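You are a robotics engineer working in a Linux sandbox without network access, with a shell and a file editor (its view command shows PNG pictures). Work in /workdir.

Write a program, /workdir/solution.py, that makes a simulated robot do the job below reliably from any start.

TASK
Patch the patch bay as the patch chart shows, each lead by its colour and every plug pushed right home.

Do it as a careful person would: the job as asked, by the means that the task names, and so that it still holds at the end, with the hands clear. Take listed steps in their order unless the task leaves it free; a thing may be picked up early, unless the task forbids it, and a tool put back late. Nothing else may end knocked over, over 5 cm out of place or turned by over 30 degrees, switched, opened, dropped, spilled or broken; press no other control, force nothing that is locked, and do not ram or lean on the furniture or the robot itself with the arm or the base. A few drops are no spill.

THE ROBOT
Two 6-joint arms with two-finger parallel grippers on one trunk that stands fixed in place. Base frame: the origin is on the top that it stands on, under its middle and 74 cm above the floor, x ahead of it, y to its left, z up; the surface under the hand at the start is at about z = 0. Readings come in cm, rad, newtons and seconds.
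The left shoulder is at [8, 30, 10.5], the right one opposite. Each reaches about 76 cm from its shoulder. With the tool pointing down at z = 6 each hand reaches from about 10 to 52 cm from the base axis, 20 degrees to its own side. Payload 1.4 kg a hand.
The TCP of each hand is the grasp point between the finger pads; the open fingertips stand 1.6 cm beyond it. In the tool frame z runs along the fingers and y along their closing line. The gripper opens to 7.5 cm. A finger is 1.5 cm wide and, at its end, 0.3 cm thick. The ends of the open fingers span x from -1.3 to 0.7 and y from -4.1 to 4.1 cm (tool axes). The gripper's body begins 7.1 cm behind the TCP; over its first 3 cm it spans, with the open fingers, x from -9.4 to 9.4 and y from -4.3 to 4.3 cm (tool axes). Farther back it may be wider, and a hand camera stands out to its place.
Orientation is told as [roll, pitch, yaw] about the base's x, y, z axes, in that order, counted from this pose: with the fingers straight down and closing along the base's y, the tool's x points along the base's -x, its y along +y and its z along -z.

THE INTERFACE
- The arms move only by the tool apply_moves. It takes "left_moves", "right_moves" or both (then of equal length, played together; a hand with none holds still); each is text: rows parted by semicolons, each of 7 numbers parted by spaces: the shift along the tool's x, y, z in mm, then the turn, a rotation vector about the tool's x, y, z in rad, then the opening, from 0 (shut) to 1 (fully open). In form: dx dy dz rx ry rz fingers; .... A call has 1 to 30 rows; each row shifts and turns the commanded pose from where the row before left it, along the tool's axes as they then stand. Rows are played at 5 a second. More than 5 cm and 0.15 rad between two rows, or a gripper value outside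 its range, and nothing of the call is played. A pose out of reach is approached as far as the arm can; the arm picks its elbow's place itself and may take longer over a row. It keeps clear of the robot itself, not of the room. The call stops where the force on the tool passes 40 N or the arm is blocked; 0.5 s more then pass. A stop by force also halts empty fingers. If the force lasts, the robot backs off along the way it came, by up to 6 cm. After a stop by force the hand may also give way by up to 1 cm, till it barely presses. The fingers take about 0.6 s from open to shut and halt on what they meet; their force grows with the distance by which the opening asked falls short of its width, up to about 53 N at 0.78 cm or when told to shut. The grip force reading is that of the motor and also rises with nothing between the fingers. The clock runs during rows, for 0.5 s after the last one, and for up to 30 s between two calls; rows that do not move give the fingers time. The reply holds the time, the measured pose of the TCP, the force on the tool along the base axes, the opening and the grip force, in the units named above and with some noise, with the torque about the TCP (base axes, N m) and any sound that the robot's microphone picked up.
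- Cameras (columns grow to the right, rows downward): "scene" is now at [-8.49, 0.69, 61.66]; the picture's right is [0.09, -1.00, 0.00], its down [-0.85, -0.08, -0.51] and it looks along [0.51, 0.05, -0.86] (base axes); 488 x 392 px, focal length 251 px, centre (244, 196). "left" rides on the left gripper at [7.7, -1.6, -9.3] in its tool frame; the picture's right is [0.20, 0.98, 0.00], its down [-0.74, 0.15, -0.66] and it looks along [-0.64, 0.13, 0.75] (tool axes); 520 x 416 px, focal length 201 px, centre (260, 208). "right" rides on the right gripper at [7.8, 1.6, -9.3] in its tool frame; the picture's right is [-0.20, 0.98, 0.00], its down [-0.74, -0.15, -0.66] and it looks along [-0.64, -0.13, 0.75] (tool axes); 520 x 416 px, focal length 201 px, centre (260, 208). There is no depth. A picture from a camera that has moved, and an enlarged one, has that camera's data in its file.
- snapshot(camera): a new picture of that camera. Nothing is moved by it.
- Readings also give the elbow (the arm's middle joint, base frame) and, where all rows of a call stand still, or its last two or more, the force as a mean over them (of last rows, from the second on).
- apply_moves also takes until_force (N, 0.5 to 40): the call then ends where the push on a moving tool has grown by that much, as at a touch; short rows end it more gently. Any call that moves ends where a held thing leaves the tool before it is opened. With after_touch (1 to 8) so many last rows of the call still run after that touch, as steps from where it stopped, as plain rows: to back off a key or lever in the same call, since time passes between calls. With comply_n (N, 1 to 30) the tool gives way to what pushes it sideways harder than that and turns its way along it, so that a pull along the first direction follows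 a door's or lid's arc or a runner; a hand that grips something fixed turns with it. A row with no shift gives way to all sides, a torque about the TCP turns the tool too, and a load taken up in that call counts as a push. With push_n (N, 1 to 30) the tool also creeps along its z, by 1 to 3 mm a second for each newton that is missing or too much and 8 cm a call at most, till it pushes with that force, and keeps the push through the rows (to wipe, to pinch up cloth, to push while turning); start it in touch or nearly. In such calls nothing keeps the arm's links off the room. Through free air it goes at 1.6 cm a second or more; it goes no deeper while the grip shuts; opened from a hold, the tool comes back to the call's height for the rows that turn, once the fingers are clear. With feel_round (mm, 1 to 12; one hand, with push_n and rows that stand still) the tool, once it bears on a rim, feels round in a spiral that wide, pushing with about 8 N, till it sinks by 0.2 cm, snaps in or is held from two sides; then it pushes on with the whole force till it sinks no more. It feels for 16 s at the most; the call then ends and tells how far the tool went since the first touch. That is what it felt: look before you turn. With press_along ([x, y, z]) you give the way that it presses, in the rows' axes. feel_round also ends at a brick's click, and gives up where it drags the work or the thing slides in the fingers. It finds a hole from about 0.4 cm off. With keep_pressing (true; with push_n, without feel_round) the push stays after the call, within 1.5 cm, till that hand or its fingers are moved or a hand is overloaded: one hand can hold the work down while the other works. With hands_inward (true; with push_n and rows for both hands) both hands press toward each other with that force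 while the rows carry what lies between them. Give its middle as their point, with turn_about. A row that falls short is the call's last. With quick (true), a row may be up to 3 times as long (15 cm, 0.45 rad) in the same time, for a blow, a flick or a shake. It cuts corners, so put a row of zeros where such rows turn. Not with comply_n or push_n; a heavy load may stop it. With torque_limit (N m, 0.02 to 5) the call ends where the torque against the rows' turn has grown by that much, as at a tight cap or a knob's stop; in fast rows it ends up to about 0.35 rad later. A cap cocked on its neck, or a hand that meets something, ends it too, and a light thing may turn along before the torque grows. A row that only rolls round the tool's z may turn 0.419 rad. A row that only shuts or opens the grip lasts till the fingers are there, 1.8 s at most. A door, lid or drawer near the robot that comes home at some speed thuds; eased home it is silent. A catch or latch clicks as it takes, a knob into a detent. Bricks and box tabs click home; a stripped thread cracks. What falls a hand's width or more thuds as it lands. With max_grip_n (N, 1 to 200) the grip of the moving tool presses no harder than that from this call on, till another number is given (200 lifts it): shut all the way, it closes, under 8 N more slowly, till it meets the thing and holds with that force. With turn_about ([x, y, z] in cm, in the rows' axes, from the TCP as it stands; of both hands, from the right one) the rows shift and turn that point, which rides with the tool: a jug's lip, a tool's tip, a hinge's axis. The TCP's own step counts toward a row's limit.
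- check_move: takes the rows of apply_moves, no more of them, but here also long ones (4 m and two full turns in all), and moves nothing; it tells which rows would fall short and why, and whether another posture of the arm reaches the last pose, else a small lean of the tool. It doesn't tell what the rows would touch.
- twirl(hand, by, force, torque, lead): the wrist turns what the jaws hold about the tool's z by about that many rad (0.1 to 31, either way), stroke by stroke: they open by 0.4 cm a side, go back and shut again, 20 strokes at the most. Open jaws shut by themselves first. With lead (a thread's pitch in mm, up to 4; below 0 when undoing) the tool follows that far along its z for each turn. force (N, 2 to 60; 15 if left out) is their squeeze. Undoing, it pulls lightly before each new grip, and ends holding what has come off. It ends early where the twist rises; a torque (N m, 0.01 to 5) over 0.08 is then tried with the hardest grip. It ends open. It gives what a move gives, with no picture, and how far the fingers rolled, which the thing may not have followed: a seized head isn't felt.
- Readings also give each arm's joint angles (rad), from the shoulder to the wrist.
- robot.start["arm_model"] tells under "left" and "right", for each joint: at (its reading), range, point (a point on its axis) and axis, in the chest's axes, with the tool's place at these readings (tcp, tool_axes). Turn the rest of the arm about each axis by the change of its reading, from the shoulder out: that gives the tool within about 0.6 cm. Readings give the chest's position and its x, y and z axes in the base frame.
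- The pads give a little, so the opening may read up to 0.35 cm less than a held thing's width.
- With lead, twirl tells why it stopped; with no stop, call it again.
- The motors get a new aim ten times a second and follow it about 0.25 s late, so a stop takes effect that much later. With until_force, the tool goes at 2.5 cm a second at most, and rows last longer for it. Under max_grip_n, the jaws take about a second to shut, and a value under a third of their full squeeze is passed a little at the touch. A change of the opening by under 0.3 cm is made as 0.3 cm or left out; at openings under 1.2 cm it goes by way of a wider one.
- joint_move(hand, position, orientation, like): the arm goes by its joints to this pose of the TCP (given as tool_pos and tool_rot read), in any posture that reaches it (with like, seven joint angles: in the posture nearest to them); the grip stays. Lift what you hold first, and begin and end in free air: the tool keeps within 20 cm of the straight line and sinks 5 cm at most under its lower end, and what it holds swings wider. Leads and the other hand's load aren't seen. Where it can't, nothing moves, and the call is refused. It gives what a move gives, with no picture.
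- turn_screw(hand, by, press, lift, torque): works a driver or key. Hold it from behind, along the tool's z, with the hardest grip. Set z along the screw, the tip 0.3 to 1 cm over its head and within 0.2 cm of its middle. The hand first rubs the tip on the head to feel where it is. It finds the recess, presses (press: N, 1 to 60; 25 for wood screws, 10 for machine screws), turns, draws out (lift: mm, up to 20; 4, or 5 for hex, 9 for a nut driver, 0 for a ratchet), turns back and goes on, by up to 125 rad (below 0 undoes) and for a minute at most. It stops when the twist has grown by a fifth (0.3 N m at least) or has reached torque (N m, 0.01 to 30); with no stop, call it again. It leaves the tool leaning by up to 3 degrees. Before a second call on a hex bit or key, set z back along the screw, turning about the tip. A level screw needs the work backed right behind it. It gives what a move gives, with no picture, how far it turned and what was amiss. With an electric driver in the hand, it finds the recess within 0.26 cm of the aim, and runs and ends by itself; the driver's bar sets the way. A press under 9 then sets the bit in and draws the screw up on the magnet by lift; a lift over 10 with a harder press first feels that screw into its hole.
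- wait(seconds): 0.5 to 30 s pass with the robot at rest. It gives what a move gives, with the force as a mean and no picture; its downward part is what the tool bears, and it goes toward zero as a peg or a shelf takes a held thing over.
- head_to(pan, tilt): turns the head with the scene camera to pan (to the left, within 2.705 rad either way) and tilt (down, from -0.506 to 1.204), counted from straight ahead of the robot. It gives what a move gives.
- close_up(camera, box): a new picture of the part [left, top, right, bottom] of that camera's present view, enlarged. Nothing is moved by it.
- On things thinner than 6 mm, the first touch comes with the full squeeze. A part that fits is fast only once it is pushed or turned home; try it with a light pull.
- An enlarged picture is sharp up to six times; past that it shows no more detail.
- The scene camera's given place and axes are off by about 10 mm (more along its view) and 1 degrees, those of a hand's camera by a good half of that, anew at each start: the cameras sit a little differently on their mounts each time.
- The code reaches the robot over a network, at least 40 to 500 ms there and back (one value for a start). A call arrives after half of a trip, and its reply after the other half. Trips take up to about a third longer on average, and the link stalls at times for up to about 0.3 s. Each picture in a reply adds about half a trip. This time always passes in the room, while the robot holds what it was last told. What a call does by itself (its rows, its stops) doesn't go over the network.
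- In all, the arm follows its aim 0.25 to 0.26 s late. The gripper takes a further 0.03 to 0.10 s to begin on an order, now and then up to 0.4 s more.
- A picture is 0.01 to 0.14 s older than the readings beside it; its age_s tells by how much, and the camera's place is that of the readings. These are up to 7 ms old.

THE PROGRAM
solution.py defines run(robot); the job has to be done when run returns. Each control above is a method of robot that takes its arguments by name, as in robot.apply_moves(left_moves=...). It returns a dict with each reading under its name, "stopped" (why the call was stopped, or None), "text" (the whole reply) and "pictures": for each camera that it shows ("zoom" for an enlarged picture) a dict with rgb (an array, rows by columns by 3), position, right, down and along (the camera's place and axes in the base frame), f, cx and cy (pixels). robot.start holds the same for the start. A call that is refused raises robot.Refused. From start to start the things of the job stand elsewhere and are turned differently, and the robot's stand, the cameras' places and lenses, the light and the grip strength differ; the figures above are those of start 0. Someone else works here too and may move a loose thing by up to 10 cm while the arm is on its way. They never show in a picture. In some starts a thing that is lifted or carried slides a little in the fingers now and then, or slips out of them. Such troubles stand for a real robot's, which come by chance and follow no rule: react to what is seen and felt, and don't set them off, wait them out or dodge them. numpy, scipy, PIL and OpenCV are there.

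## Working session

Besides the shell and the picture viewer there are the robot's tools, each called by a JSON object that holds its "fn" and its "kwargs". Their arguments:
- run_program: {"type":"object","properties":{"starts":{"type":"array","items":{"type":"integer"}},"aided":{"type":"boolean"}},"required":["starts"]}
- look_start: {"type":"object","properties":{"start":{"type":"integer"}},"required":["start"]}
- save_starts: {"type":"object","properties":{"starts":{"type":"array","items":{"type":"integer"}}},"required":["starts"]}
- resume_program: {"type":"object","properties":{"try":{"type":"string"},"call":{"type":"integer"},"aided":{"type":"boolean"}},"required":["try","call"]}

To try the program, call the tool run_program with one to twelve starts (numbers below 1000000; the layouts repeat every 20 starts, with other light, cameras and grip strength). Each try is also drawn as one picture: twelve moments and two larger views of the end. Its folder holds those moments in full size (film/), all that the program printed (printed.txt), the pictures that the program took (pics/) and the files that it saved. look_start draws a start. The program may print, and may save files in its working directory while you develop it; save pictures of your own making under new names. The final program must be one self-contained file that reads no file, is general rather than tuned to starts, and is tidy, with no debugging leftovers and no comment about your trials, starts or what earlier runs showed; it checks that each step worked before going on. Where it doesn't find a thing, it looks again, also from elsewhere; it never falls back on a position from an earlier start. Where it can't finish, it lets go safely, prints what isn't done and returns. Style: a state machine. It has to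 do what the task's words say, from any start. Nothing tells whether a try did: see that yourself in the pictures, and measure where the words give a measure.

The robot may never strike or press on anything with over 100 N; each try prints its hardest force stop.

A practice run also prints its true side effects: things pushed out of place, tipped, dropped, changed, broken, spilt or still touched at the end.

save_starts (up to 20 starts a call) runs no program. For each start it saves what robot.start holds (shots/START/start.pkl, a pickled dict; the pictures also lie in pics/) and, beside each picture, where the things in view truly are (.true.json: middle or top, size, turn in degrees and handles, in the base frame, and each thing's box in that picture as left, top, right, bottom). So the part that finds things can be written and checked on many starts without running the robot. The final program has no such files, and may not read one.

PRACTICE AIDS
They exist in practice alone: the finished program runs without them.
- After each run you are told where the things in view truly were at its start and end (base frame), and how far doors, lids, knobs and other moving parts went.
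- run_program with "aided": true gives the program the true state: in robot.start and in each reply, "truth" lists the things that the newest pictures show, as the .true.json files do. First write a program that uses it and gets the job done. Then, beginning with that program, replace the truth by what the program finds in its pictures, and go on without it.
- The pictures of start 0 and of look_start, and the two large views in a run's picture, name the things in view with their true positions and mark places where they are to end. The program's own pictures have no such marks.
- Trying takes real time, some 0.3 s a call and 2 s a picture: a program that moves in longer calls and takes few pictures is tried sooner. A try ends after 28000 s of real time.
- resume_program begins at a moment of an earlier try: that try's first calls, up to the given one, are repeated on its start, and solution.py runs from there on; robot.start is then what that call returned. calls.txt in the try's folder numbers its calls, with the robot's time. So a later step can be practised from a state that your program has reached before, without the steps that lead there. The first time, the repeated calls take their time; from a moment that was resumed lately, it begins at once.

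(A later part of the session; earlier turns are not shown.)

```bash
cd /workdir && wc -l src/*.py && cat build.sh ed.py t.py && cat src/a_head.py
```

```text
    81 src/a_head.py
    99 src/b_view.py
   257 src/c_plug.py
   107 src/d_bay.py
    96 src/e_chart.py
   244 src/f_arm.py
   481 src/g_plan.py
   348 src/h_eyes.py
   746 src/k_job.py
    33 src/x_debug.py
  2492 total
#!/bin/bash
cd /workdir
if [ "$1" = final ]; then cat src/[a-k]_*.py | grep -v '#DBG' > solution.py; else cat src/[a-y]_*.py $1 > solution.py; fi
python -m pyflakes solution.py 2>/dev/null; python -c "import solution"
def sub(f,*pairs):
    p='/workdir/src/'+f; s=open(p).read()
    for a,b in zip(pairs[::2],pairs[1::2]):
        assert s.count(a)==1,(f,s.count(a),a[:70])
        s=s.replace(a,b)
    open(p,'w').write(s)
def block(f,start,end,new):
    p='/workdir/src/'+f; s=open(p).read(); assert s.count(start)==1,(f,start,s.count(start))
    i=s.index(start); j=len(s) if end is None else s.index(end,i+1)
    open(p,'w').write(s[:i]+new+s[j:])
_survey=Patcher.survey
def _s(self):
    if len(self.room.seated)>=10 and not self.proud: return _survey(self)
    if sum(self.setbacks.values())>=LIMIT or self.link.readings['clock']>CLOCK:
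        for arm in self.arms.values(): self.park(arm)
        return State.DONE
    return _survey(self)
Patcher.survey=_s
_recover=Patcher.recover
def _r(self):
    if sum(self.setbacks.values())>=LIMIT or self.link.readings['clock']>CLOCK: return State.DONE
    return _recover(self)
Patcher.recover=_r
LIMIT,CLOCK=14,1800
print=lambda *a:None
"""Patches a patch bay as its chart shows.

One hand, the giver, picks a lying plug by its pin and stands it up. The other, the taker, takes it by
the barrel, finds the jack with its own camera and rocks the plug in under a firm push until it snaps
home. Meanwhile the giver holds the lead's second plug, so that it can't swing out of reach.
Lengths are in cm, in the robot's base frame unless a name says otherwise.
"""
import copy
import enum
import functools
import itertools
import re
from collections import Counter, namedtuple

import cv2
import numpy as np
from scipy.optimize import least_squares
from scipy.spatial.transform import Rotation

UP = np.array([0.0, 0.0, 1.0])

# A plug: a pin, then a barrel. It is told by the barrel's middle and the direction of the pin.
PIN_LENGTH, PIN_RADIUS = 3.0, 0.32
BARREL_HALF, BARREL_RADIUS = 1.6, 0.7
TIP = BARREL_HALF + PIN_LENGTH
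# Their profiles, as (place along the axis, radius).
BARREL = [(-BARREL_HALF, 0.54), (0.18 - BARREL_HALF, BARREL_RADIUS), (BARREL_HALF - 0.02, BARREL_RADIUS)]
PIN = [(BARREL_HALF, PIN_RADIUS), (TIP - 0.14, PIN_RADIUS), (TIP, 0.2)]
Plug = namedtuple('Plug', 'centre axis score')

# The bay, in its own axes: x to the back, y to the left, z up, from the middle of the panel.
PANEL_Z = 5.8
BAY_HALF = np.array([6.7, 13.8])
JACKS = np.array([[[x, 10.0 - 4.0 * column, 0.0] for column in range(6)] for x in (2.5, -2.5)])
Pose = namedtuple('Pose', 'p R')


def unit(v):
    v = np.asarray(v, float)
    return v / np.linalg.norm(v, axis=-1, keepdims=True)


def turn(rotvec):
    return Rotation.from_rotvec(rotvec).as_matrix()


def rotvec(matrix):
    return Rotation.from_matrix(matrix).as_rotvec()


def turn_onto(a, b):
    """The smallest rotation that takes the unit vector a to b."""
    w = np.cross(a, b)
    return turn(w * np.arctan2(np.linalg.norm(w), a @ b) / max(np.linalg.norm(w), 1e-9))


def heading(degrees):
    a = np.radians(degrees)
    return np.stack([np.cos(a), np.sin(a), 0 * a], -1)


def bearing(v):
    return float(np.degrees(np.arctan2(v[1], v[0])))


def about_z(degrees):
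    return turn(np.radians(degrees) * UP)


def flat_distance(a, b):
    return float(np.hypot(a[0] - b[0], a[1] - b[1]))


def rear(plug):
    return plug.centre - BARREL_HALF * plug.axis


def ramp(x, low, high):
    return np.clip((x - low) / (high - low), 0, 1)
```

```bash
cd /workdir && cat src/k_job.py | head -420
```

```text
# ---------------------------------------------------------------- the job

OVER_ARCHES = 7.0                      # the height over the panel from which a tip comes down between the patched leads
LOOKOUTS = ((40, 25, -75), (20, 14, -10), (26, 30, 0))      # x, y and bearing from which the left hand looks round
PIN_WIDTH, BARREL_WIDTH = (0.3, 0.8), (1.0, 1.55)           # what the fingers read when they hold these
TRIES = 14                             # setbacks that one lead may cost
STRIKES = 5                            # setbacks in a row before the hands lay their plugs down


class State(enum.Enum):
    SET_UP = enum.auto()
    SURVEY = enum.auto()
    SEARCH = enum.auto()
    APPROACH = enum.auto()
    PICK = enum.auto()
    FREE = enum.auto()
    SHIFT = enum.auto()
    OFFER = enum.auto()
    TAKE = enum.auto()
    DRAW = enum.auto()
    AIM = enum.auto()
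    ENTER = enum.auto()
    PRESS = enum.auto()
    REGRIP = enum.auto()
    PULL = enum.auto()
    RELEASE = enum.auto()
    REVISIT = enum.auto()
    RECOVER = enum.auto()
    DONE = enum.auto()


class Patcher:
    """The state machine. Each state is a method that returns the next one."""

    def __init__(self, robot):
        self.link = Link(robot)
        self.arms = {arm.side: arm for arm in (Arm(self.link, 'left'), Arm(self.link, 'right'))}
        self.giver, self.taker = self.arms.values()
        self.room = Room(self.arms)
        self.head = self.chart = self.print_ = None
        self.setbacks = Counter()      # by colour
        self.strikes = 0
        self.sides = {}                # the side from which a lead was last picked up, by colour
        self.catches = {}              # where a lead is caught under the bay, by colour
        self.fumbles = Counter()       # tries at the loose plug of a lead that is half patched, by colour
        self.proud = {}                # jacks whose plug isn't known to be home, and how often it was revisited
        self.pinched = Counter()       # by jack, how often something has kept a plug from going home
        self.discord = np.zeros(3)     # how far the left hand finds a plug from where the right one reads it
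        # The lead in hand: its colour, the plug to pick and how, where the rest of it lies and how it was laid out.
        self.colour = self.plug = self.by_pin = self.grasp = self.bias = self.end = self.laid = self.meeting = None
        # The plug being plugged in: its jack, the hand's bearing, and how deep it is in.
        self.jack = self.held = self.target = self.yaw = self.depth = self.regripped = None

    def run(self):
        state = State.SET_UP
        while state is not State.DONE:
            note('=====', state.name, self.colour, self.jack, self.link.readings['clock'])  #DBG
            try:
                state = getattr(self, state.name.lower())()
            except (Setback, self.link.robot.Refused) as trouble:
                print(f'{state.name}: {trouble}')
                note('SETBACK', state.name, trouble)  #DBG
                self.setbacks[self.colour] += 1
                self.strikes += getattr(trouble, 'strikes', 1)
                self.room.vary(self.setbacks[self.colour])
                state = State.RECOVER
        self.report()

    def report(self):
        if self.chart is None:
            print('Not done: the bay and its chart were not made out, so nothing is patched.')
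            return
        left = [f'{colour} in {("back", "front")[row]} jack {column + 1}'
                for colour in self.chart for row, column in self.open_jacks(colour)]
        left += [f'the plug in {("back", "front")[row]} jack {column + 1} pushed home' for row, column in self.proud]
        print('Not done: ' + ', '.join(left) if left else 'All leads are patched.')

    # -- what is known

    def open_jacks(self, colour):
        return [jack for jack in enumerate(self.chart[colour]) if jack not in self.room.seated]

    def plugged_jack(self, colour):
        return next((jack for jack, other in self.room.seated.items() if other == colour), None)

    def tether(self, arm):
        """The rear of the present lead's other plug, if that is plugged in or in the other hand."""
        other, jack = self.arms[-arm.side], self.plugged_jack(self.colour)
        if other.load is not None:
            return rear(placed(other.load, other.pose))
        return None if jack is None else self.room.mouth(jack) + 2 * BARREL_HALF * UP

    def leash(self, arm):
        """The point that holds the present lead, and how far from it the hand may lay its plug."""
        if self.colour in self.catches:
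            return self.catches[self.colour], flat_distance(self.catches[self.colour], arm.pose.p) - 1
        return (arm.pose.p, np.inf) if self.tether(arm) is None else (self.tether(arm), TETHER - 4)

    def pickers(self, colour):
        """The sides that may pick a lead up: those whose other hand reaches its jacks well."""
        merits = {side: min(plugging_way(self.room, self.arms[-side], jack)[0] for jack in self.open_jacks(colour))
                  for side in self.arms}
        return [side for side in merits if merits[side] > max(merits.values()) - 2.5]

    def onward(self):
        """The state that follows from what the hands hold."""
        if self.taker.load is None:
            return State.SURVEY if self.giver.load is None else State.OFFER
        unheld = self.giver.load is None and self.plugged_jack(self.colour) is None
        return State.DRAW if unheld and self.setbacks[self.colour] < TRIES - 3 else State.AIM

    def check_grip(self, arm, width):
        if not width[0] < arm.gap < width[1]:
            arm.load = None
            raise Setback(f"the {arm.hand} hand hasn't got the {self.colour} plug: its fingers are {arm.gap} cm apart")

    # -- moving about

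    def is_parked(self, arm):
        return np.linalg.norm(arm.pose.p - parked(arm.side).p) < 3

    def travel(self, arm, goal, then=()):
        """Takes a hand to a pose by the best way that the robot allows."""
        first = steps(arm.pose, ready(arm.side), 3.0, 0.13) if self.is_parked(arm) else []
        way = route(self.room, arm, first[-1] if first else arm.pose, goal, allowed=lambda way: arm.reaches(first + way))
        arm.follow([*first, *way, *then])

    def carry(self, goal):
        """Takes the taker to a pose at the bay. The giver comes along if it holds the lead's other plug."""
        if self.giver.load is None:
            self.travel(self.taker, goal)
            return
        self.check_grip(self.giver, PIN_WIDTH)
        wait = waiting_pose(self.room, self.giver, [goal, self.target.pose(self.held.plug, self.yaw, -2.0)])
        note('wait', wait.p, wait.R[:, 2])  #DBG
        self.link.follow(in_step({arm: route(self.room, arm, arm.pose, pose, alone=True)
                                  for arm, pose in ((self.giver, wait), (self.taker, goal))}))

    def park(self, arm):
        if not self.is_parked(arm):
            self.travel(arm, ready(arm.side), steps(ready(arm.side), parked(arm.side), 3.0, 0.13))

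    def back_off(self, arm, shift):
        """A short straight move, as far as it doesn't take the arm's links into anything."""
        def space(pose):
            return self.room.space(Figure(arm.side, pose, arm.gap).body)

        least, way = min(space(arm.pose) - 0.2, 0.5), steps(arm.pose, eased(arm.side, shifted(arm.pose, shift)), 2.0, 0.12)
        arm.follow(list(itertools.takewhile(lambda pose: space(pose) > least, way)) or [arm.pose])

    def lay_down(self, arm):
        """Puts the hand's plug on the table where it can be picked up again."""
        lay = resting_pose(self.room, arm.side, arm.pose, arm.load, self.pickers(self.colour), *self.leash(arm))
        if lay is None:
            raise Setback('there is no free place for the plug')
        self.travel(arm, shifted(lay, 2.5 * UP))
        arm.glide(lay, 1.0)
        arm.grip(BARREL_GAP)
        arm.load = None
        self.back_off(arm, 4 * UP)

    # -- finding out what to do next

    def set_up(self):
        """Clears the view, then reads the bay and the chart."""
        for arm in self.arms.values():
            self.park(arm)
            for lean in (-0.3, -0.3, None):
                if calibrate(arm) or lean is None:
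                    break
                arm.glide(Pose(arm.pose.p, arm.pose.R @ turn([0, -lean, 0])))
        self.head = Head(self.link, HEAD_TILT - 0.08 * self.setbacks[None])
        panel, view = self.head.find_bay(blank_print(), JACK_PATCHES)
        self.print_ = top_view(view, view.grey, panel, PRINT_HALF, PRINT_SCALE)[0]
        self.room.bay = self.head.set_level(panel)
        self.room.edges = [table_edge(self.head.lens, side) for side in (1, -1)]
        self.chart, self.room.board = self.head.read_chart()
        print('Chart (back jack, front jack):', {colour: (a + 1, b + 1) for colour, (a, b) in self.chart.items()})
        note('edges', self.room.edges, 'board', self.room.board.p, self.room.board.R[:, 0])  #DBG
        return State.SURVEY

    def survey(self):
        """Checks the bay, finds the loose plugs and chooses the next one."""
        self.colour, self.strikes = None, 0
        for arm in self.arms.values():
            self.park(arm)
        self.check_bay()
        wanted = [colour for colour in self.chart if self.open_jacks(colour) and self.setbacks[colour] < TRIES]
        for self.jack, visits in self.proud.items():
            if visits < (1 if wanted else 4):
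                self.colour = self.room.seated[self.jack]
                self.set_giver(-max(self.arms, key=lambda side: plugging_way(self.room, self.arms[side], self.jack)[0]))
                return State.REVISIT
        if not wanted:
            return State.DONE
        self.room.vary(0)
        self.find_loose()
        self.find_catches()
        begun = [colour for colour in wanted if self.plugged_jack(colour) is not None]
        if self.choose(begun or wanted):
            return State.APPROACH
        self.colour = min(begun or wanted, key=lambda colour: self.setbacks[colour])
        if not begun:
            return State.SEARCH
        # The loose plug is out of reach or sight: its lead is unplugged to draw it into the open.
        self.jack, self.fumbles[self.colour] = self.plugged_jack(self.colour), 0
        self.proud.pop(self.jack, None)
        self.set_giver(self.sides[self.colour])
        self.setbacks[self.colour] += 1
        return State.REVISIT

    def set_giver(self, side):
        self.giver, self.taker = self.arms[side], self.arms[-side]

    def check_bay(self):
        """Finds the bay again, and takes a jack that shows empty off the list of those done."""
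        panel, view = self.head.find_bay(self.print_, JACK_PATCHES + LABEL_PATCHES, self.room.bay)
        self.room.bay = level_pose(panel)
        mark(view, 'bay', panel=panel, whole=True)  #DBG
        for jack in list(self.room.seated):
            patch = (*JACKS[jack][:2], 1.0, 1.0)
            worths = match_patches(view, self.print_, [patch], panel, 0.25)[2]
            if worths.max(initial=0) > 0.85:
                print(f'The {self.room.seated.pop(jack)} plug has come out of its jack.')
                note('NOTE came out', jack)  #DBG
                self.proud.pop(jack, None)

    def find_loose(self):
        """Lists the plugs that the head sees lying about."""
        views = [self.head.look(np.array([[x, y * side, 0] for x in (8, 50) for y in (-4, 50)])) for side in (1, -1)]
        self.room.loose = []
        for colour in filter(self.open_jacks, self.chart):
            plugs = best_apart([plug for view in views for plug in lying_plugs(view, self.room, colour)])
            self.room.loose += [(colour, plug) for plug in plugs if self.may_be(colour, plug)][:len(self.open_jacks(colour))]
        for view in views: mark(view, 'survey', [p for _, p in self.room.loose], whole=True)  #DBG
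        note('loose', [(c[0], p.centre.round(1).tolist(), round(bearing(p.axis)), round(p.score, 2)) for c, p in self.room.loose])  #DBG

    def may_be(self, colour, plug):
        """Whether a plug that seems to lie there can be the loose one of its lead."""
        if colour == self.colour and self.taker.load is not None:
            return flat_distance(plug.centre, self.taker.pose.p) < CABLE
        jack = self.plugged_jack(colour)
        return jack is None or flat_distance(plug.centre, self.room.mouth(jack)) < CABLE

    def find_catches(self):
        """Notes which of the leads that lie as they were found run under the bay."""
        for colour in set(self.chart) - set(self.sides):
            found = [self.room.catch(plug) for other, plug in self.room.loose if other == colour]
            place, length = max(found, key=lambda catch: catch[1], default=(None, 0))
            self.catches.pop(colour, None)
            if length > 0:
                self.catches[colour] = place
        note('catches', self.catches)  #DBG

    def choose(self, wanted):
        """Settles on a loose plug and a hand for it: caught leads first, then near ones."""
        choices = []
        for colour in wanted:
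            caught, begun, pickers = colour in self.catches, self.plugged_jack(colour) is not None, self.pickers(colour)
            plugs = [plug for other, plug in self.room.loose if other == colour and self.fumbles[colour] < 2]
            self.room.vary(self.setbacks[colour])
            for k, (plug, by_pin) in enumerate(itertools.product(plugs, {begun, not caught})):
                grasp = best_grasp(self.room, plug, pickers if by_pin else self.arms, by_pin)
                if grasp is None:
                    continue
                end = next((other.centre for other in plugs if other is not plug), plug.centre)
                cost = grasp.cost + 0.7 * self.setbacks[colour] + 12 * max(0.6 - plug.score, 0) + 4 * self.room.whims[-1 - k]
                if caught:
                    cost += 0.3 * flat_distance(plug.centre, self.catches[colour]) - 12
                else:
                    # The lead's bend turns with the plug, and its other end should not come round toward the bay.
                    swings_back = grasp.side * (end - plug.centre) @ np.cross(plug.axis, UP) > 0
                    cost += 5 * (not by_pin) + 2 * swings_back - 3 * (colour in self.sides) + 0.08 * abs(plug.centre + end)[1]
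                choices.append((cost, colour, plug, by_pin, grasp.side, end))
        if choices:
            _, self.colour, self.plug, self.by_pin, side, self.end = min(choices, key=lambda choice: choice[0])
            self.set_giver(side)
            self.room.vary(self.setbacks[self.colour])
            self.fumbles[self.colour] += self.plugged_jack(self.colour) is not None
        return bool(choices)

    def search(self):
        """Looks for a plug with the hands' cameras, which also see behind the bay and under the leads."""
        for arm in self.arms.values():
            for x, y, yaw in LOOKOUTS:
                self.travel(arm, eased(arm.side, Pose(np.array([x, y * arm.side, 15.0]), tool_axes(yaw * arm.side, 0))))
                view = arm.look().placed(arm.pose)
                self.room.loose = [(colour, plug) for colour, plug in self.room.loose if colour != self.colour]
                self.room.loose += [(self.colour, plug) for plug in lying_plugs(view, self.room, self.colour)[:2]]
                mark(view, 'search', [p for _, p in self.room.loose])  #DBG
                if self.choose([self.colour]):
                    self.park(self.taker)
                    return State.APPROACH
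            self.park(arm)
        raise Setback(f'no {self.colour} plug is in view and within reach')

    # -- picking up

    def plan_grasp(self):
        """The grasp in the hand's own readings, which are off from the room by `bias`."""
        plug = self.plug._replace(centre=self.plug.centre - self.bias)
        for self.by_pin in (True, False) if self.by_pin and self.tether(self.giver) is None else (self.by_pin,):
            self.grasp = best_grasp(self.room, plug, [self.giver.side], self.by_pin, 0.0)
            if self.grasp is not None:
                note('grasp', self.by_pin, round(self.grasp.cost, 1), self.giver.hand, self.grasp.pose.p, self.grasp.pose.R[:, 2], self.grasp.gap, 'bias', self.bias)  #DBG
                return shifted(self.grasp.pose, self.bias)
        raise Setback(f'the {self.colour} plug lies where the {self.giver.hand} hand cannot take it')

    def adopt_plug(self, seen):
        """Takes the hand's sight of the chosen plug for the last one; a small difference is put down to the readings."""
        bias = (self.bias + seen.centre - self.plug.centre) * [1, 1, 0]
        self.bias = bias if np.linalg.norm(bias) < 2.2 else np.zeros(3)
        self.room.loose = [(colour, plug) for colour, plug in self.room.loose if plug is not self.plug]
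        self.plug = seen

    def approach(self):
        """Brings the hand over the plug, and follows the plug if it has been moved."""
        arm = self.giver
        arm.opening, self.bias = LOOKING_GAP / STROKE, np.zeros(3)
        for _ in range(3):
            pose = self.plan_grasp()
            hovers = [eased(arm.side, shifted(pose, pose.R @ [x, 0, z])) for x, z in ((-3.5, -7), (0, -7), (2, -7), (0, -11))]
            self.travel(arm, max(hovers, key=lambda hover: min(self.room.clearance(arm.side, hover, LOOKING_GAP), 1.5)))
            view, expected = arm.look().placed(arm.pose), self.plug
            found = [plug for plug in lying_plugs(view, self.room, self.colour, expected.centre, 13) if self.may_be(self.colour, plug)]
            mark(view, 'hover', found, whole=True, colour=self.colour, guess=expected)  #DBG
            note('hover', [((p.centre - expected.centre).round(1).tolist(), round(bearing(p.axis)), round(p.score, 2)) for p in found])  #DBG
            if not any(flat_distance(plug.centre, expected.centre) < 3 for plug in found):
                found += filter(None, [sight_lying(arm, self.colour, expected)])
            if not found:
                break
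            seen = max(found, key=lambda plug: plug.score - 0.1 * min(flat_distance(plug.centre, expected.centre), 4))
            stayed = flat_distance(seen.centre, expected.centre) < 3 and abs(seen.axis @ expected.axis) > 0.85
            self.adopt_plug(seen._replace(axis=np.sign(seen.axis @ expected.axis) * seen.axis) if stayed else seen)
            if stayed:
                return State.PICK
        raise Setback(f"the {self.colour} plug isn't where it was seen")

    def line_up(self):
        """Holds the hand just over the plug till a close look agrees with where it is; gives the grasp."""
        arm, pose = self.giver, self.plan_grasp()
        for _ in range(3):
            above = shifted(pose, -2.5 * pose.R[:, 2])
            if self.room.clearance(arm.side, shifted(above, -self.bias), LOOKING_GAP) < 0:
                arm.opening = self.grasp.gap / STROKE
            if np.linalg.norm(rotvec(arm.pose.R.T @ pose.R)) > 0.6:
                self.travel(arm, eased(arm.side, shifted(above, 2 * UP)))
            arm.glide(above, 2.0)
            seen = sight_lying(arm, self.colour, self.plug)
            if seen is None:
                raise Setback(f"the {self.colour} plug isn't under the hand")
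            self.adopt_plug(seen)
            pose = self.plan_grasp()
            if np.linalg.norm(pose.p - 2.5 * pose.R[:, 2] - arm.pose.p) < 1.8 and np.linalg.norm(rotvec(arm.pose.R.T @ pose.R)) < 0.3:
                break
        return pose

    def pinch(self, pose, inward):
        """Comes down to a grasp and shuts the fingers, `inward` cm farther from the plug's tip."""
        arm, ahead = self.giver, heading(bearing(self.plug.axis))
        arm.opening, goal = self.grasp.gap / STROKE, shifted(pose, -inward * ahead)
        near = shifted(goal, 1.8 * (UP if self.by_pin else -pose.R[:, 2]))
        arm.follow(steps(arm.pose, near, 0.6, 0.06) + steps(near, shifted(goal, -0.3 * UP), 0.6, 0.06), free=False)
        if not self.by_pin:
            arm.relax()
        arm.grip(0)
        for _ in range(2):
            if self.by_pin and PIN_WIDTH[1] <= arm.gap < BARREL_WIDTH[1]:
                # The fingers' slanted edges have met the barrel.
                arm.grip(self.grasp.gap)
                goal = shifted(goal, 0.55 * ahead)
                arm.follow([shifted(goal, 0.6 * UP), shifted(goal, 0.6 * UP), goal, shifted(goal, -0.3 * UP)], free=False)
                arm.grip(0)

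    def pick(self):
        """Takes the plug by its pin, or by its barrel if it first has to be freed or laid elsewhere."""
        arm = self.giver
        for miss in range(2):
            if miss:
                arm.grip(LOOKING_GAP)
            pose = self.line_up()
            self.pinch(pose, self.by_pin * (0.5 * miss + 0.4 * (self.plug.axis[2] < -0.15)))
            if arm.gap > PIN_WIDTH[0]:
                break
        width = PIN_WIDTH if self.by_pin else BARREL_WIDTH
        self.check_grip(arm, width)
        arm.load, self.sides[self.colour] = within(self.plug, pose), arm.side
        self.back_off(arm, 2.2 * UP - 0.5 * pose.R[:, 2])
        self.check_grip(arm, width)
        if self.by_pin:
            self.strikes = 0
            return self.onward()
        return State.FREE if self.colour in self.catches else State.SHIFT

    def free(self):
        """Draws the lead out from under the bay. It is free once it follows the hand without holding it back."""
        arm = self.giver
        path = way_out(self.room, arm.side, arm.pose, arm.load, self.catches[self.colour])
        arm.follow(path, free=False)
        held_back = np.linalg.norm(arm.pose.p - path[-1].p)
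        note('free', self.catches[self.colour], path[0].p, path[-1].p, held_back)  #DBG
        arm.relax()
        self.check_grip(arm, BARREL_WIDTH)
        if held_back < 2 and np.linalg.norm(arm.pose.p - self.catches[self.colour]) > CABLE - 5:
            del self.catches[self.colour]
        return State.SHIFT

    def shift(self):
        """Lays the giver's plug where its pin can be taken."""
        self.lay_down(self.giver)
        self.setbacks[self.colour] += 0.5
        return State.SURVEY

    # -- handing over

    def offer(self):
        """Trails the lead to the front, from under any other, and stands its plug up between the hands."""
        arm, tether = self.giver, self.tether(self.giver)
        self.check_grip(arm, PIN_WIDTH)
        if not self.is_parked(self.taker):
```

```bash
cd /workdir && sed -n 420,760p src/k_job.py
```

```text
        if not self.is_parked(self.taker):
            self.travel(self.taker, ready(self.taker.side))
        end = self.end if tether is None else tether
        way = meeting(self.room, arm.side, arm.load, end, tether is not None, -arm.side * self.discord)
        note('meeting', way.give.p, way.yaws[0])  #DBG
        x, y, z = arm.pose.p
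        front = eased(arm.side, Pose(np.array([min(x, way.give.p[0]), np.clip(y, -20, 20), z]), arm.pose.R))
        if (tether is None and flat_distance(front.p, arm.pose.p) > 3 and leeway(joints_for(arm.side, front)) > 0.04
                and self.room.clearance(arm.side, front, arm.gap, arm.load) > 1):
            self.travel(arm, front)
        self.travel(arm, way.give)
        self.check_grip(arm, PIN_WIDTH)
        if np.linalg.norm(arm.pose.p - way.give.p) > 2 and tether is None:
            self.catches[self.colour] = self.room.catch(self.plug)[0]
            return State.SHIFT
        self.meeting, self.end = way, way.give.p
        return State.TAKE

    def close_in(self, yaw, gap):
        """Shuts the taker's fingers round the offered barrel. Gives the plug in its axes, or None after backing off."""
        taker, offered = self.taker, placed(self.giver.load, self.giver.pose)
        plug = offered._replace(centre=offered.centre + taker.side * self.discord)
        goal = planned = barrel_hold(plug, yaw)
        taker.opening = 1.0
        self.travel(taker, stand_off(planned, 5))
        for look, distance in enumerate((2.2, 0, 0, 0, 0)):
            plug = sight_offered(taker, self.colour, plug._replace(axis=unit(plug.axis + offered.axis)), 1.0 if look else 2.8)
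            if plug is None:
                break
            if look < 2:
                self.discord += 0.6 * (taker.side * (plug.centre - offered.centre) - self.discord)
            taker.opening = gap / STROKE
            seen = within(plug, taker.pose)
            note('offer', *seen[:2])  #DBG
            if np.all(np.abs(seen.centre - HOLD) < np.array([0.35, 0.3, 0.3]) + 0.1 * max(look - 2, 0)):
                taker.grip(0)
                if BARREL_WIDTH[0] < taker.gap < BARREL_WIDTH[1]:
                    return seen._replace(centre=seen.centre * [1, 0, 1], axis=unit(seen.axis * [1, 0, 1]))
                note('NOTE gap', taker.gap)  #DBG
                taker.grip(gap)
                break
            if look > 2 and np.linalg.norm(taker.pose.p - goal.p) > 0.9:
                note('NOTE stalled')  #DBG
                break
            x, _, z = within(plug, planned).axis
            hold = barrel_hold(plug, yaw, np.clip(np.degrees(np.arctan2(x, z)), HOLD_ANGLE - 5, HOLD_ANGLE + 6))
            goal = stand_off(hold, distance)
            taker.glide(goal, 1.0)
        taker.glide(stand_off(planned, 5), 1.5)
        return None

    def take(self):
        """The taker takes the plug by its barrel, and the giver makes room."""
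        giver, taker = self.giver, self.taker
        # Wide fingers pass a cable that leans aside, but take in one that hangs down again, and may meet the giver's.
        wide = LOOKING_GAP if self.plugged_jack(self.colour) is None else WIDE_GAP
        for yaw, gap in zip(self.meeting.yaws, (wide, BARREL_GAP, LOOKING_GAP)):
            self.check_grip(giver, PIN_WIDTH)
            seen = self.close_in(yaw, gap)
            if seen is not None:
                break
        else:
            raise Setback(f"the {taker.hand} hand doesn't get round the {self.colour} plug")
        giver.grip(LETTING_GAP)
        giver.load, taker.load, self.laid, self.strikes = None, seen, None, 0
        self.held = Held(taker, self.colour, seen)
        giver.glide(backed_off(giver.pose), 2.0)
        self.park(giver)
        self.held.measure()
        return self.onward()

    def draw(self):
        """Lifts the lead till it hangs free and lays it out straight, so that the giver can pick its second plug."""
        arm = self.taker
        self.check_grip(arm, BARREL_WIDTH)
        if self.room.from_bay(arm.pose.p * [1, 1, 0] + UP) < 2:
            self.back_off(arm, UP * max(HANG_Z - 8 - arm.pose.p[2], 1))
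        last = within(self.plug, self.laid) if self.laid and self.plug.score else None
        others = [plug for colour, plug in self.room.loose if colour != self.colour]
        way = drawing_way(self.room, arm, others, last) or drawing_way(self.room, arm, others, None)
        if not way:
            return State.AIM
        (hang, low, end), laid = way
        likely = placed(last or Plug(SPAN * heading(0), heading(0), 0.0), laid)._replace(score=0.0)
        note('draw', hang.p, round(bearing(hang.R[:, 2])), end.p, round(bearing(-end.R[:, 0])), end.R[:, 2], 'likely', likely.centre, last is not None)  #DBG
        hoist = [arm.pose, *route(self.room, arm, arm.pose, hang)]
        arm.follow([pose for a, b in zip(hoist, hoist[1:]) for pose in steps(a, b, 1.6, 0.12)] + [hang] * 12)
        arm.follow(sweep(arm.side, hang, low, 1.5) + sweep(arm.side, low, end, 1.5))
        self.check_grip(arm, BARREL_WIDTH)
        self.find_loose()
        self.plug = max([plug for colour, plug in self.room.loose if colour == self.colour], default=likely,
                        key=lambda plug: plug.score - 0.02 * flat_distance(plug.centre, likely.centre))
        note('drawn', self.plug.centre - likely.centre, round(bearing(self.plug.axis) - bearing(likely.axis)), within(self.plug, laid).centre)  #DBG
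        self.end, self.by_pin, self.laid = end.p, True, laid
        return State.APPROACH

    # -- plugging in

    def find_jack(self):
        """Finds the panel from a little way off, then takes the hand high over the jack."""
        held, target, arm = self.held, self.target, self.taker
        for back in (7, 10, 4, 13):
            self.yaw = plugging_way(self.room, arm, self.jack, held.plug)[1]
            if leeway(joints_for(arm.side, target.pose(held.plug, self.yaw, -PIN_LENGTH))) < 0:
                raise Setback(f"the {arm.hand} hand doesn't reach the jack", STRIKES)
            aside = -back * heading(self.yaw) @ target.panel.R.T
            self.carry(eased(arm.side, target.pose(held.plug, self.yaw, OVER_ARCHES, aside)))
            if arm.load is not None:
                held.measure()
                arm.load = held.plug
            expected = target.mouth
            if not target.search():
                continue
            self.room.bay = level_pose(target.panel)
            if flat_distance(target.mouth, expected) < 4:
                self.carry(eased(arm.side, target.pose(held.plug, self.yaw, OVER_ARCHES)))
                return
        raise Setback("the hand's camera doesn't find the panel")

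    def aim(self):
        """Brings the plug's tip square over a jack: first the one on the taker's side, which twists the lead less."""
        self.jack = max(self.open_jacks(self.colour), key=lambda jack: self.taker.side * JACKS[jack][1])
        self.target = Target(self.taker, self.room, self.print_, self.jack)
        self.find_jack()
        self.held.measure()
        if not self.held.views:
            raise Setback(f"the {self.colour} plug isn't to be seen in the fingers")
        return State.ENTER

    def come_down(self, aside=0.0):
        """Lowers the tip to just over the jack, or a place beside it, setting it right on the way.

        It comes straight down: a cable that the pin pushed along would end up under the barrel's rim.
        """
        held, target, arm = self.held, self.target, self.taker

        def lower(*heights):
            poses = [arm.pose] + [eased(arm.side, target.pose(held.plug, self.yaw, height, aside)) for height in heights]
            arm.follow([pose for a, b in zip(poses, poses[1:]) for pose in steps(a, b, 0.9, 0.05)])

        for _ in range(6):
            if not target.look(held):
                self.find_jack()
                continue
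            off = target.offset(held.tip) - aside
            if off[2] > 4.5 or not held.views:
                lower(max(off[2] - 0.6, 2.2), 2.2)
                held.measure()
            elif np.linalg.norm(off[:2]) < 0.22 + 0.2 * np.linalg.norm(aside) and off[2] < 1.1:
                return
            else:
                lower(1.4, 1.0, 0.7)

    def brush(self, quarter):
        """Draws the pin across the jack, between its neighbours, to push any cable off it."""
        side = 2.5 * heading(bearing(self.target.panel.R[:, 0]) + 90 * quarter - 45)
        self.come_down(side)
        way = [(0.3, 1), *((0.15, share) for share in np.linspace(1, -1, 10)), (0.6, -0.8), (0.7, -0.4), (0.7, -0.1), (0.7, 0)]
        self.taker.follow([self.target.pose(self.held.plug, self.yaw, height, share * side) for height, share in way], free=False)

    def enter(self):
        """Sets the tip into the jack's mouth. After a miss it aims the other way."""
        held, target, arm = self.held, self.target, self.taker
        self.link.snapped, self.regripped, aside = False, False, np.zeros(3)
        for attempt in range(6):
            if attempt in (2, 5) or attempt == 0 and self.pinched[self.jack]:
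                self.brush(self.pinched[self.jack] + attempt)
            self.come_down()
            arm.follow([target.pose(held.plug, self.yaw, height, aside) for height in (0.45, 0.3, 0, -0.3, -0.7, -1.1)], free=False)
            target.look(held)
            self.depth = target.depth(held.plug)
            if self.depth > 0.5 and np.linalg.norm(target.offset(held.root)[:2]) < 0.8:
                self.room.seated[self.jack], self.proud[self.jack], arm.load = self.colour, 0, None
                return State.PRESS
            aside = (aside - 0.6 * target.offset(held.tip)) * [1, 1, 0] + 0.04 * attempt * heading(137 * attempt)
            aside *= 0.33 / max(np.linalg.norm(aside), 0.33)
            self.back_off(arm, 2.5 * UP)
            held.measure()
        raise Setback(f"the {self.colour} plug doesn't find its jack", 3)

    def press(self):
        """Rocks the plug about the jack's mouth under a growing push till it is heard to snap home."""
        held, arm, tip, least = self.held, self.taker, self.held.tip, self.depth - 0.5
        # The arm bends under the push, so the panel seems to be elsewhere for that long.
        target = copy.copy(self.target)
        # The hardest pushes could squash a cable under the barrel, so they are left for a plug that has stalled often.
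        for push in PUSHES[:max(self.pinched[self.jack], 1) + 2]:
            upright = target.pose(held.plug, self.yaw, -min(self.depth + 1.2, PIN_LENGTH + 0.2))
            rocks = [np.radians(4) * heading(45 * k) for k in range(9)]
            path = [Pose(target.mouth + turn(w) @ (upright.p - target.mouth), turn(w) @ upright.R)
                    for w in (np.zeros(3), *rocks, np.zeros(3))]
            arm.follow(path, free=False, push=-push * UP)
            target.look(held, creeping=True)
            # The hand has sunk as far as the plug, but for what the plug may have slid in the fingers.
            least = max(least, -target.offset(tip)[2] - 0.9)
            self.depth = max(target.depth(held.plug), least)
            note('press', push, 'snap' * self.link.snapped, round(least, 2), round(self.depth, 2))  #DBG
            if self.link.snapped:
                return State.RELEASE
            if push > PUSHES[0] and self.depth < 1.4:
                return State.PULL
            if arm.gap < BARREL_WIDTH[0] or (held.tip - tip) @ held.plug.axis < -0.7:
                break
        return State.PULL if self.regripped else State.REGRIP

    def regrip(self):
        """Lets go of a plug that has stalled in its jack, which also frees a cable that the fingers held down."""
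        self.taker.relax()
        self.taker.grip(LETTING_GAP)
        return self.grip_standing(np.clip(self.depth, 0.8, 2.8))

    def grip_standing(self, depth):
        """Takes hold of the plug that stands about so deep in the jack. Gives the next state."""
        held, target, arm = self.held, self.target, self.taker
        self.regripped = True
        for miss in range(3):
            if miss:
                arm.grip(LOOKING_GAP)
            target.look()
            arm.settle(target.pose(HELD, self.yaw, 0.2 - depth - 0.3 * miss))
            arm.grip(0)
            if BARREL_WIDTH[0] < arm.gap < BARREL_WIDTH[1]:
                break
        if arm.gap < PIN_WIDTH[1]:
            self.unseat()
        self.check_grip(arm, BARREL_WIDTH)
        target.look()
        held.plug, held.views = target.standing(depth), []
        target.look(held, creeping=True)
        self.depth = np.clip(target.depth(held.plug), depth - 0.8, PIN_LENGTH)
        held.plug = target.standing(self.depth)
        return State.PRESS if self.jack in self.proud else State.PULL

    def unseat(self):
        del self.room.seated[self.jack]
        self.proud.pop(self.jack, None)

    def pull(self):
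        """Draws the plug out of its jack: it doesn't go home, or its lead has to be laid anew."""
        held, target, arm = self.held, self.target, self.taker
        stuck = self.jack in self.proud
        self.proud.setdefault(self.jack, 0)
        arm.relax()
        for height in (3.0, 6.0):
            arm.glide(eased(arm.side, target.pose(held.plug, self.yaw, height)), 0.7, free=False)
            arm.relax()
            self.check_grip(arm, BARREL_WIDTH)
            if target.offset(held.tip)[2] > 0.3:
                break
        else:
            raise Setback(f"the {self.colour} plug doesn't come out")
        self.unseat()
        arm.load = held.plug
        if stuck:
            self.pinched[self.jack] += 1
            raise Setback(f"the {self.colour} plug doesn't go home")
        return self.onward()

    def release(self):
        """Lets go of the plug that is home."""
        arm = self.taker
        del self.proud[self.jack]
        self.strikes = 0
        arm.relax()
        arm.grip(LETTING_GAP)
        self.target.look(self.held, True); note('released', round(self.target.depth(self.held.plug), 2))  #DBG
        self.back_off(arm, arm.pose.R @ [0, 0, -3.0] + 4 * UP)
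        return self.onward()

    def revisit(self):
        """Comes down with open fingers round a plug that stands in its jack."""
        arm = self.taker
        arm.opening, self.link.snapped = LOOKING_GAP / STROKE, False
        if self.jack in self.proud:
            self.proud[self.jack] += 1
        self.held, self.target = Held(arm, self.colour, HELD), Target(arm, self.room, self.print_, self.jack)
        self.find_jack()
        for height in (1.5, -1.0):
            if not self.target.look():
                raise Setback("the hand's camera has lost the panel")
            arm.glide(self.target.pose(HELD, self.yaw, height), 0.8)
        return self.grip_standing(2.8)

    # -- after a setback

    def recover(self):
        """Goes on with the plugs that are still held. After too many setbacks they are laid on the table."""
        go_on = self.strikes < STRIKES and self.setbacks[self.colour] < TRIES
        widths = {self.giver: PIN_WIDTH, self.taker: BARREL_WIDTH}
        for arm in sorted(widths, key=lambda arm: arm.load is not None):
            self.attempt(arm.relax)
            if arm.load is not None and arm.gap > PIN_WIDTH[0]:
                if self.room.from_bay(placed(arm.load, arm.pose).centre) < TIP + 1:
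                    self.attempt(self.back_off, arm, 4.5 * UP)
                if go_on and widths[arm][0] < arm.gap < widths[arm][1]:
                    continue
                self.attempt(self.lay_down, arm)
            arm.load = None
            self.retire(arm)
        if self.setbacks[None] >= STRIKES:
            return State.DONE
        return State.SET_UP if self.chart is None else self.onward()

    def retire(self, arm):
        """Opens a hand and parks it, in whatever way works."""
        if self.is_parked(arm):
            return
        self.attempt(arm.grip, LETTING_GAP)
        outward = heading(bearing(arm.pose.p - SHOULDER * [1, arm.side, 1]))
        if not self.attempt(self.back_off, arm, arm.pose.R @ [0.5, 0, -5.0]):
            self.attempt(self.back_off, arm, 5 * outward + 2 * UP)
        if not self.attempt(self.park, arm):
            self.attempt(arm.swing_to, parked(arm.side))

    def attempt(self, action, *arguments):
        """Tells whether an action worked."""
        try:
            action(*arguments)
        except (Setback, self.link.robot.Refused) as trouble:
            print(f'RECOVER: {trouble}')
            note('NOTE recover', action.__name__, str(trouble)[:50])  #DBG
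            return False
        return True


def run(robot):
    Patcher(robot).run()
```

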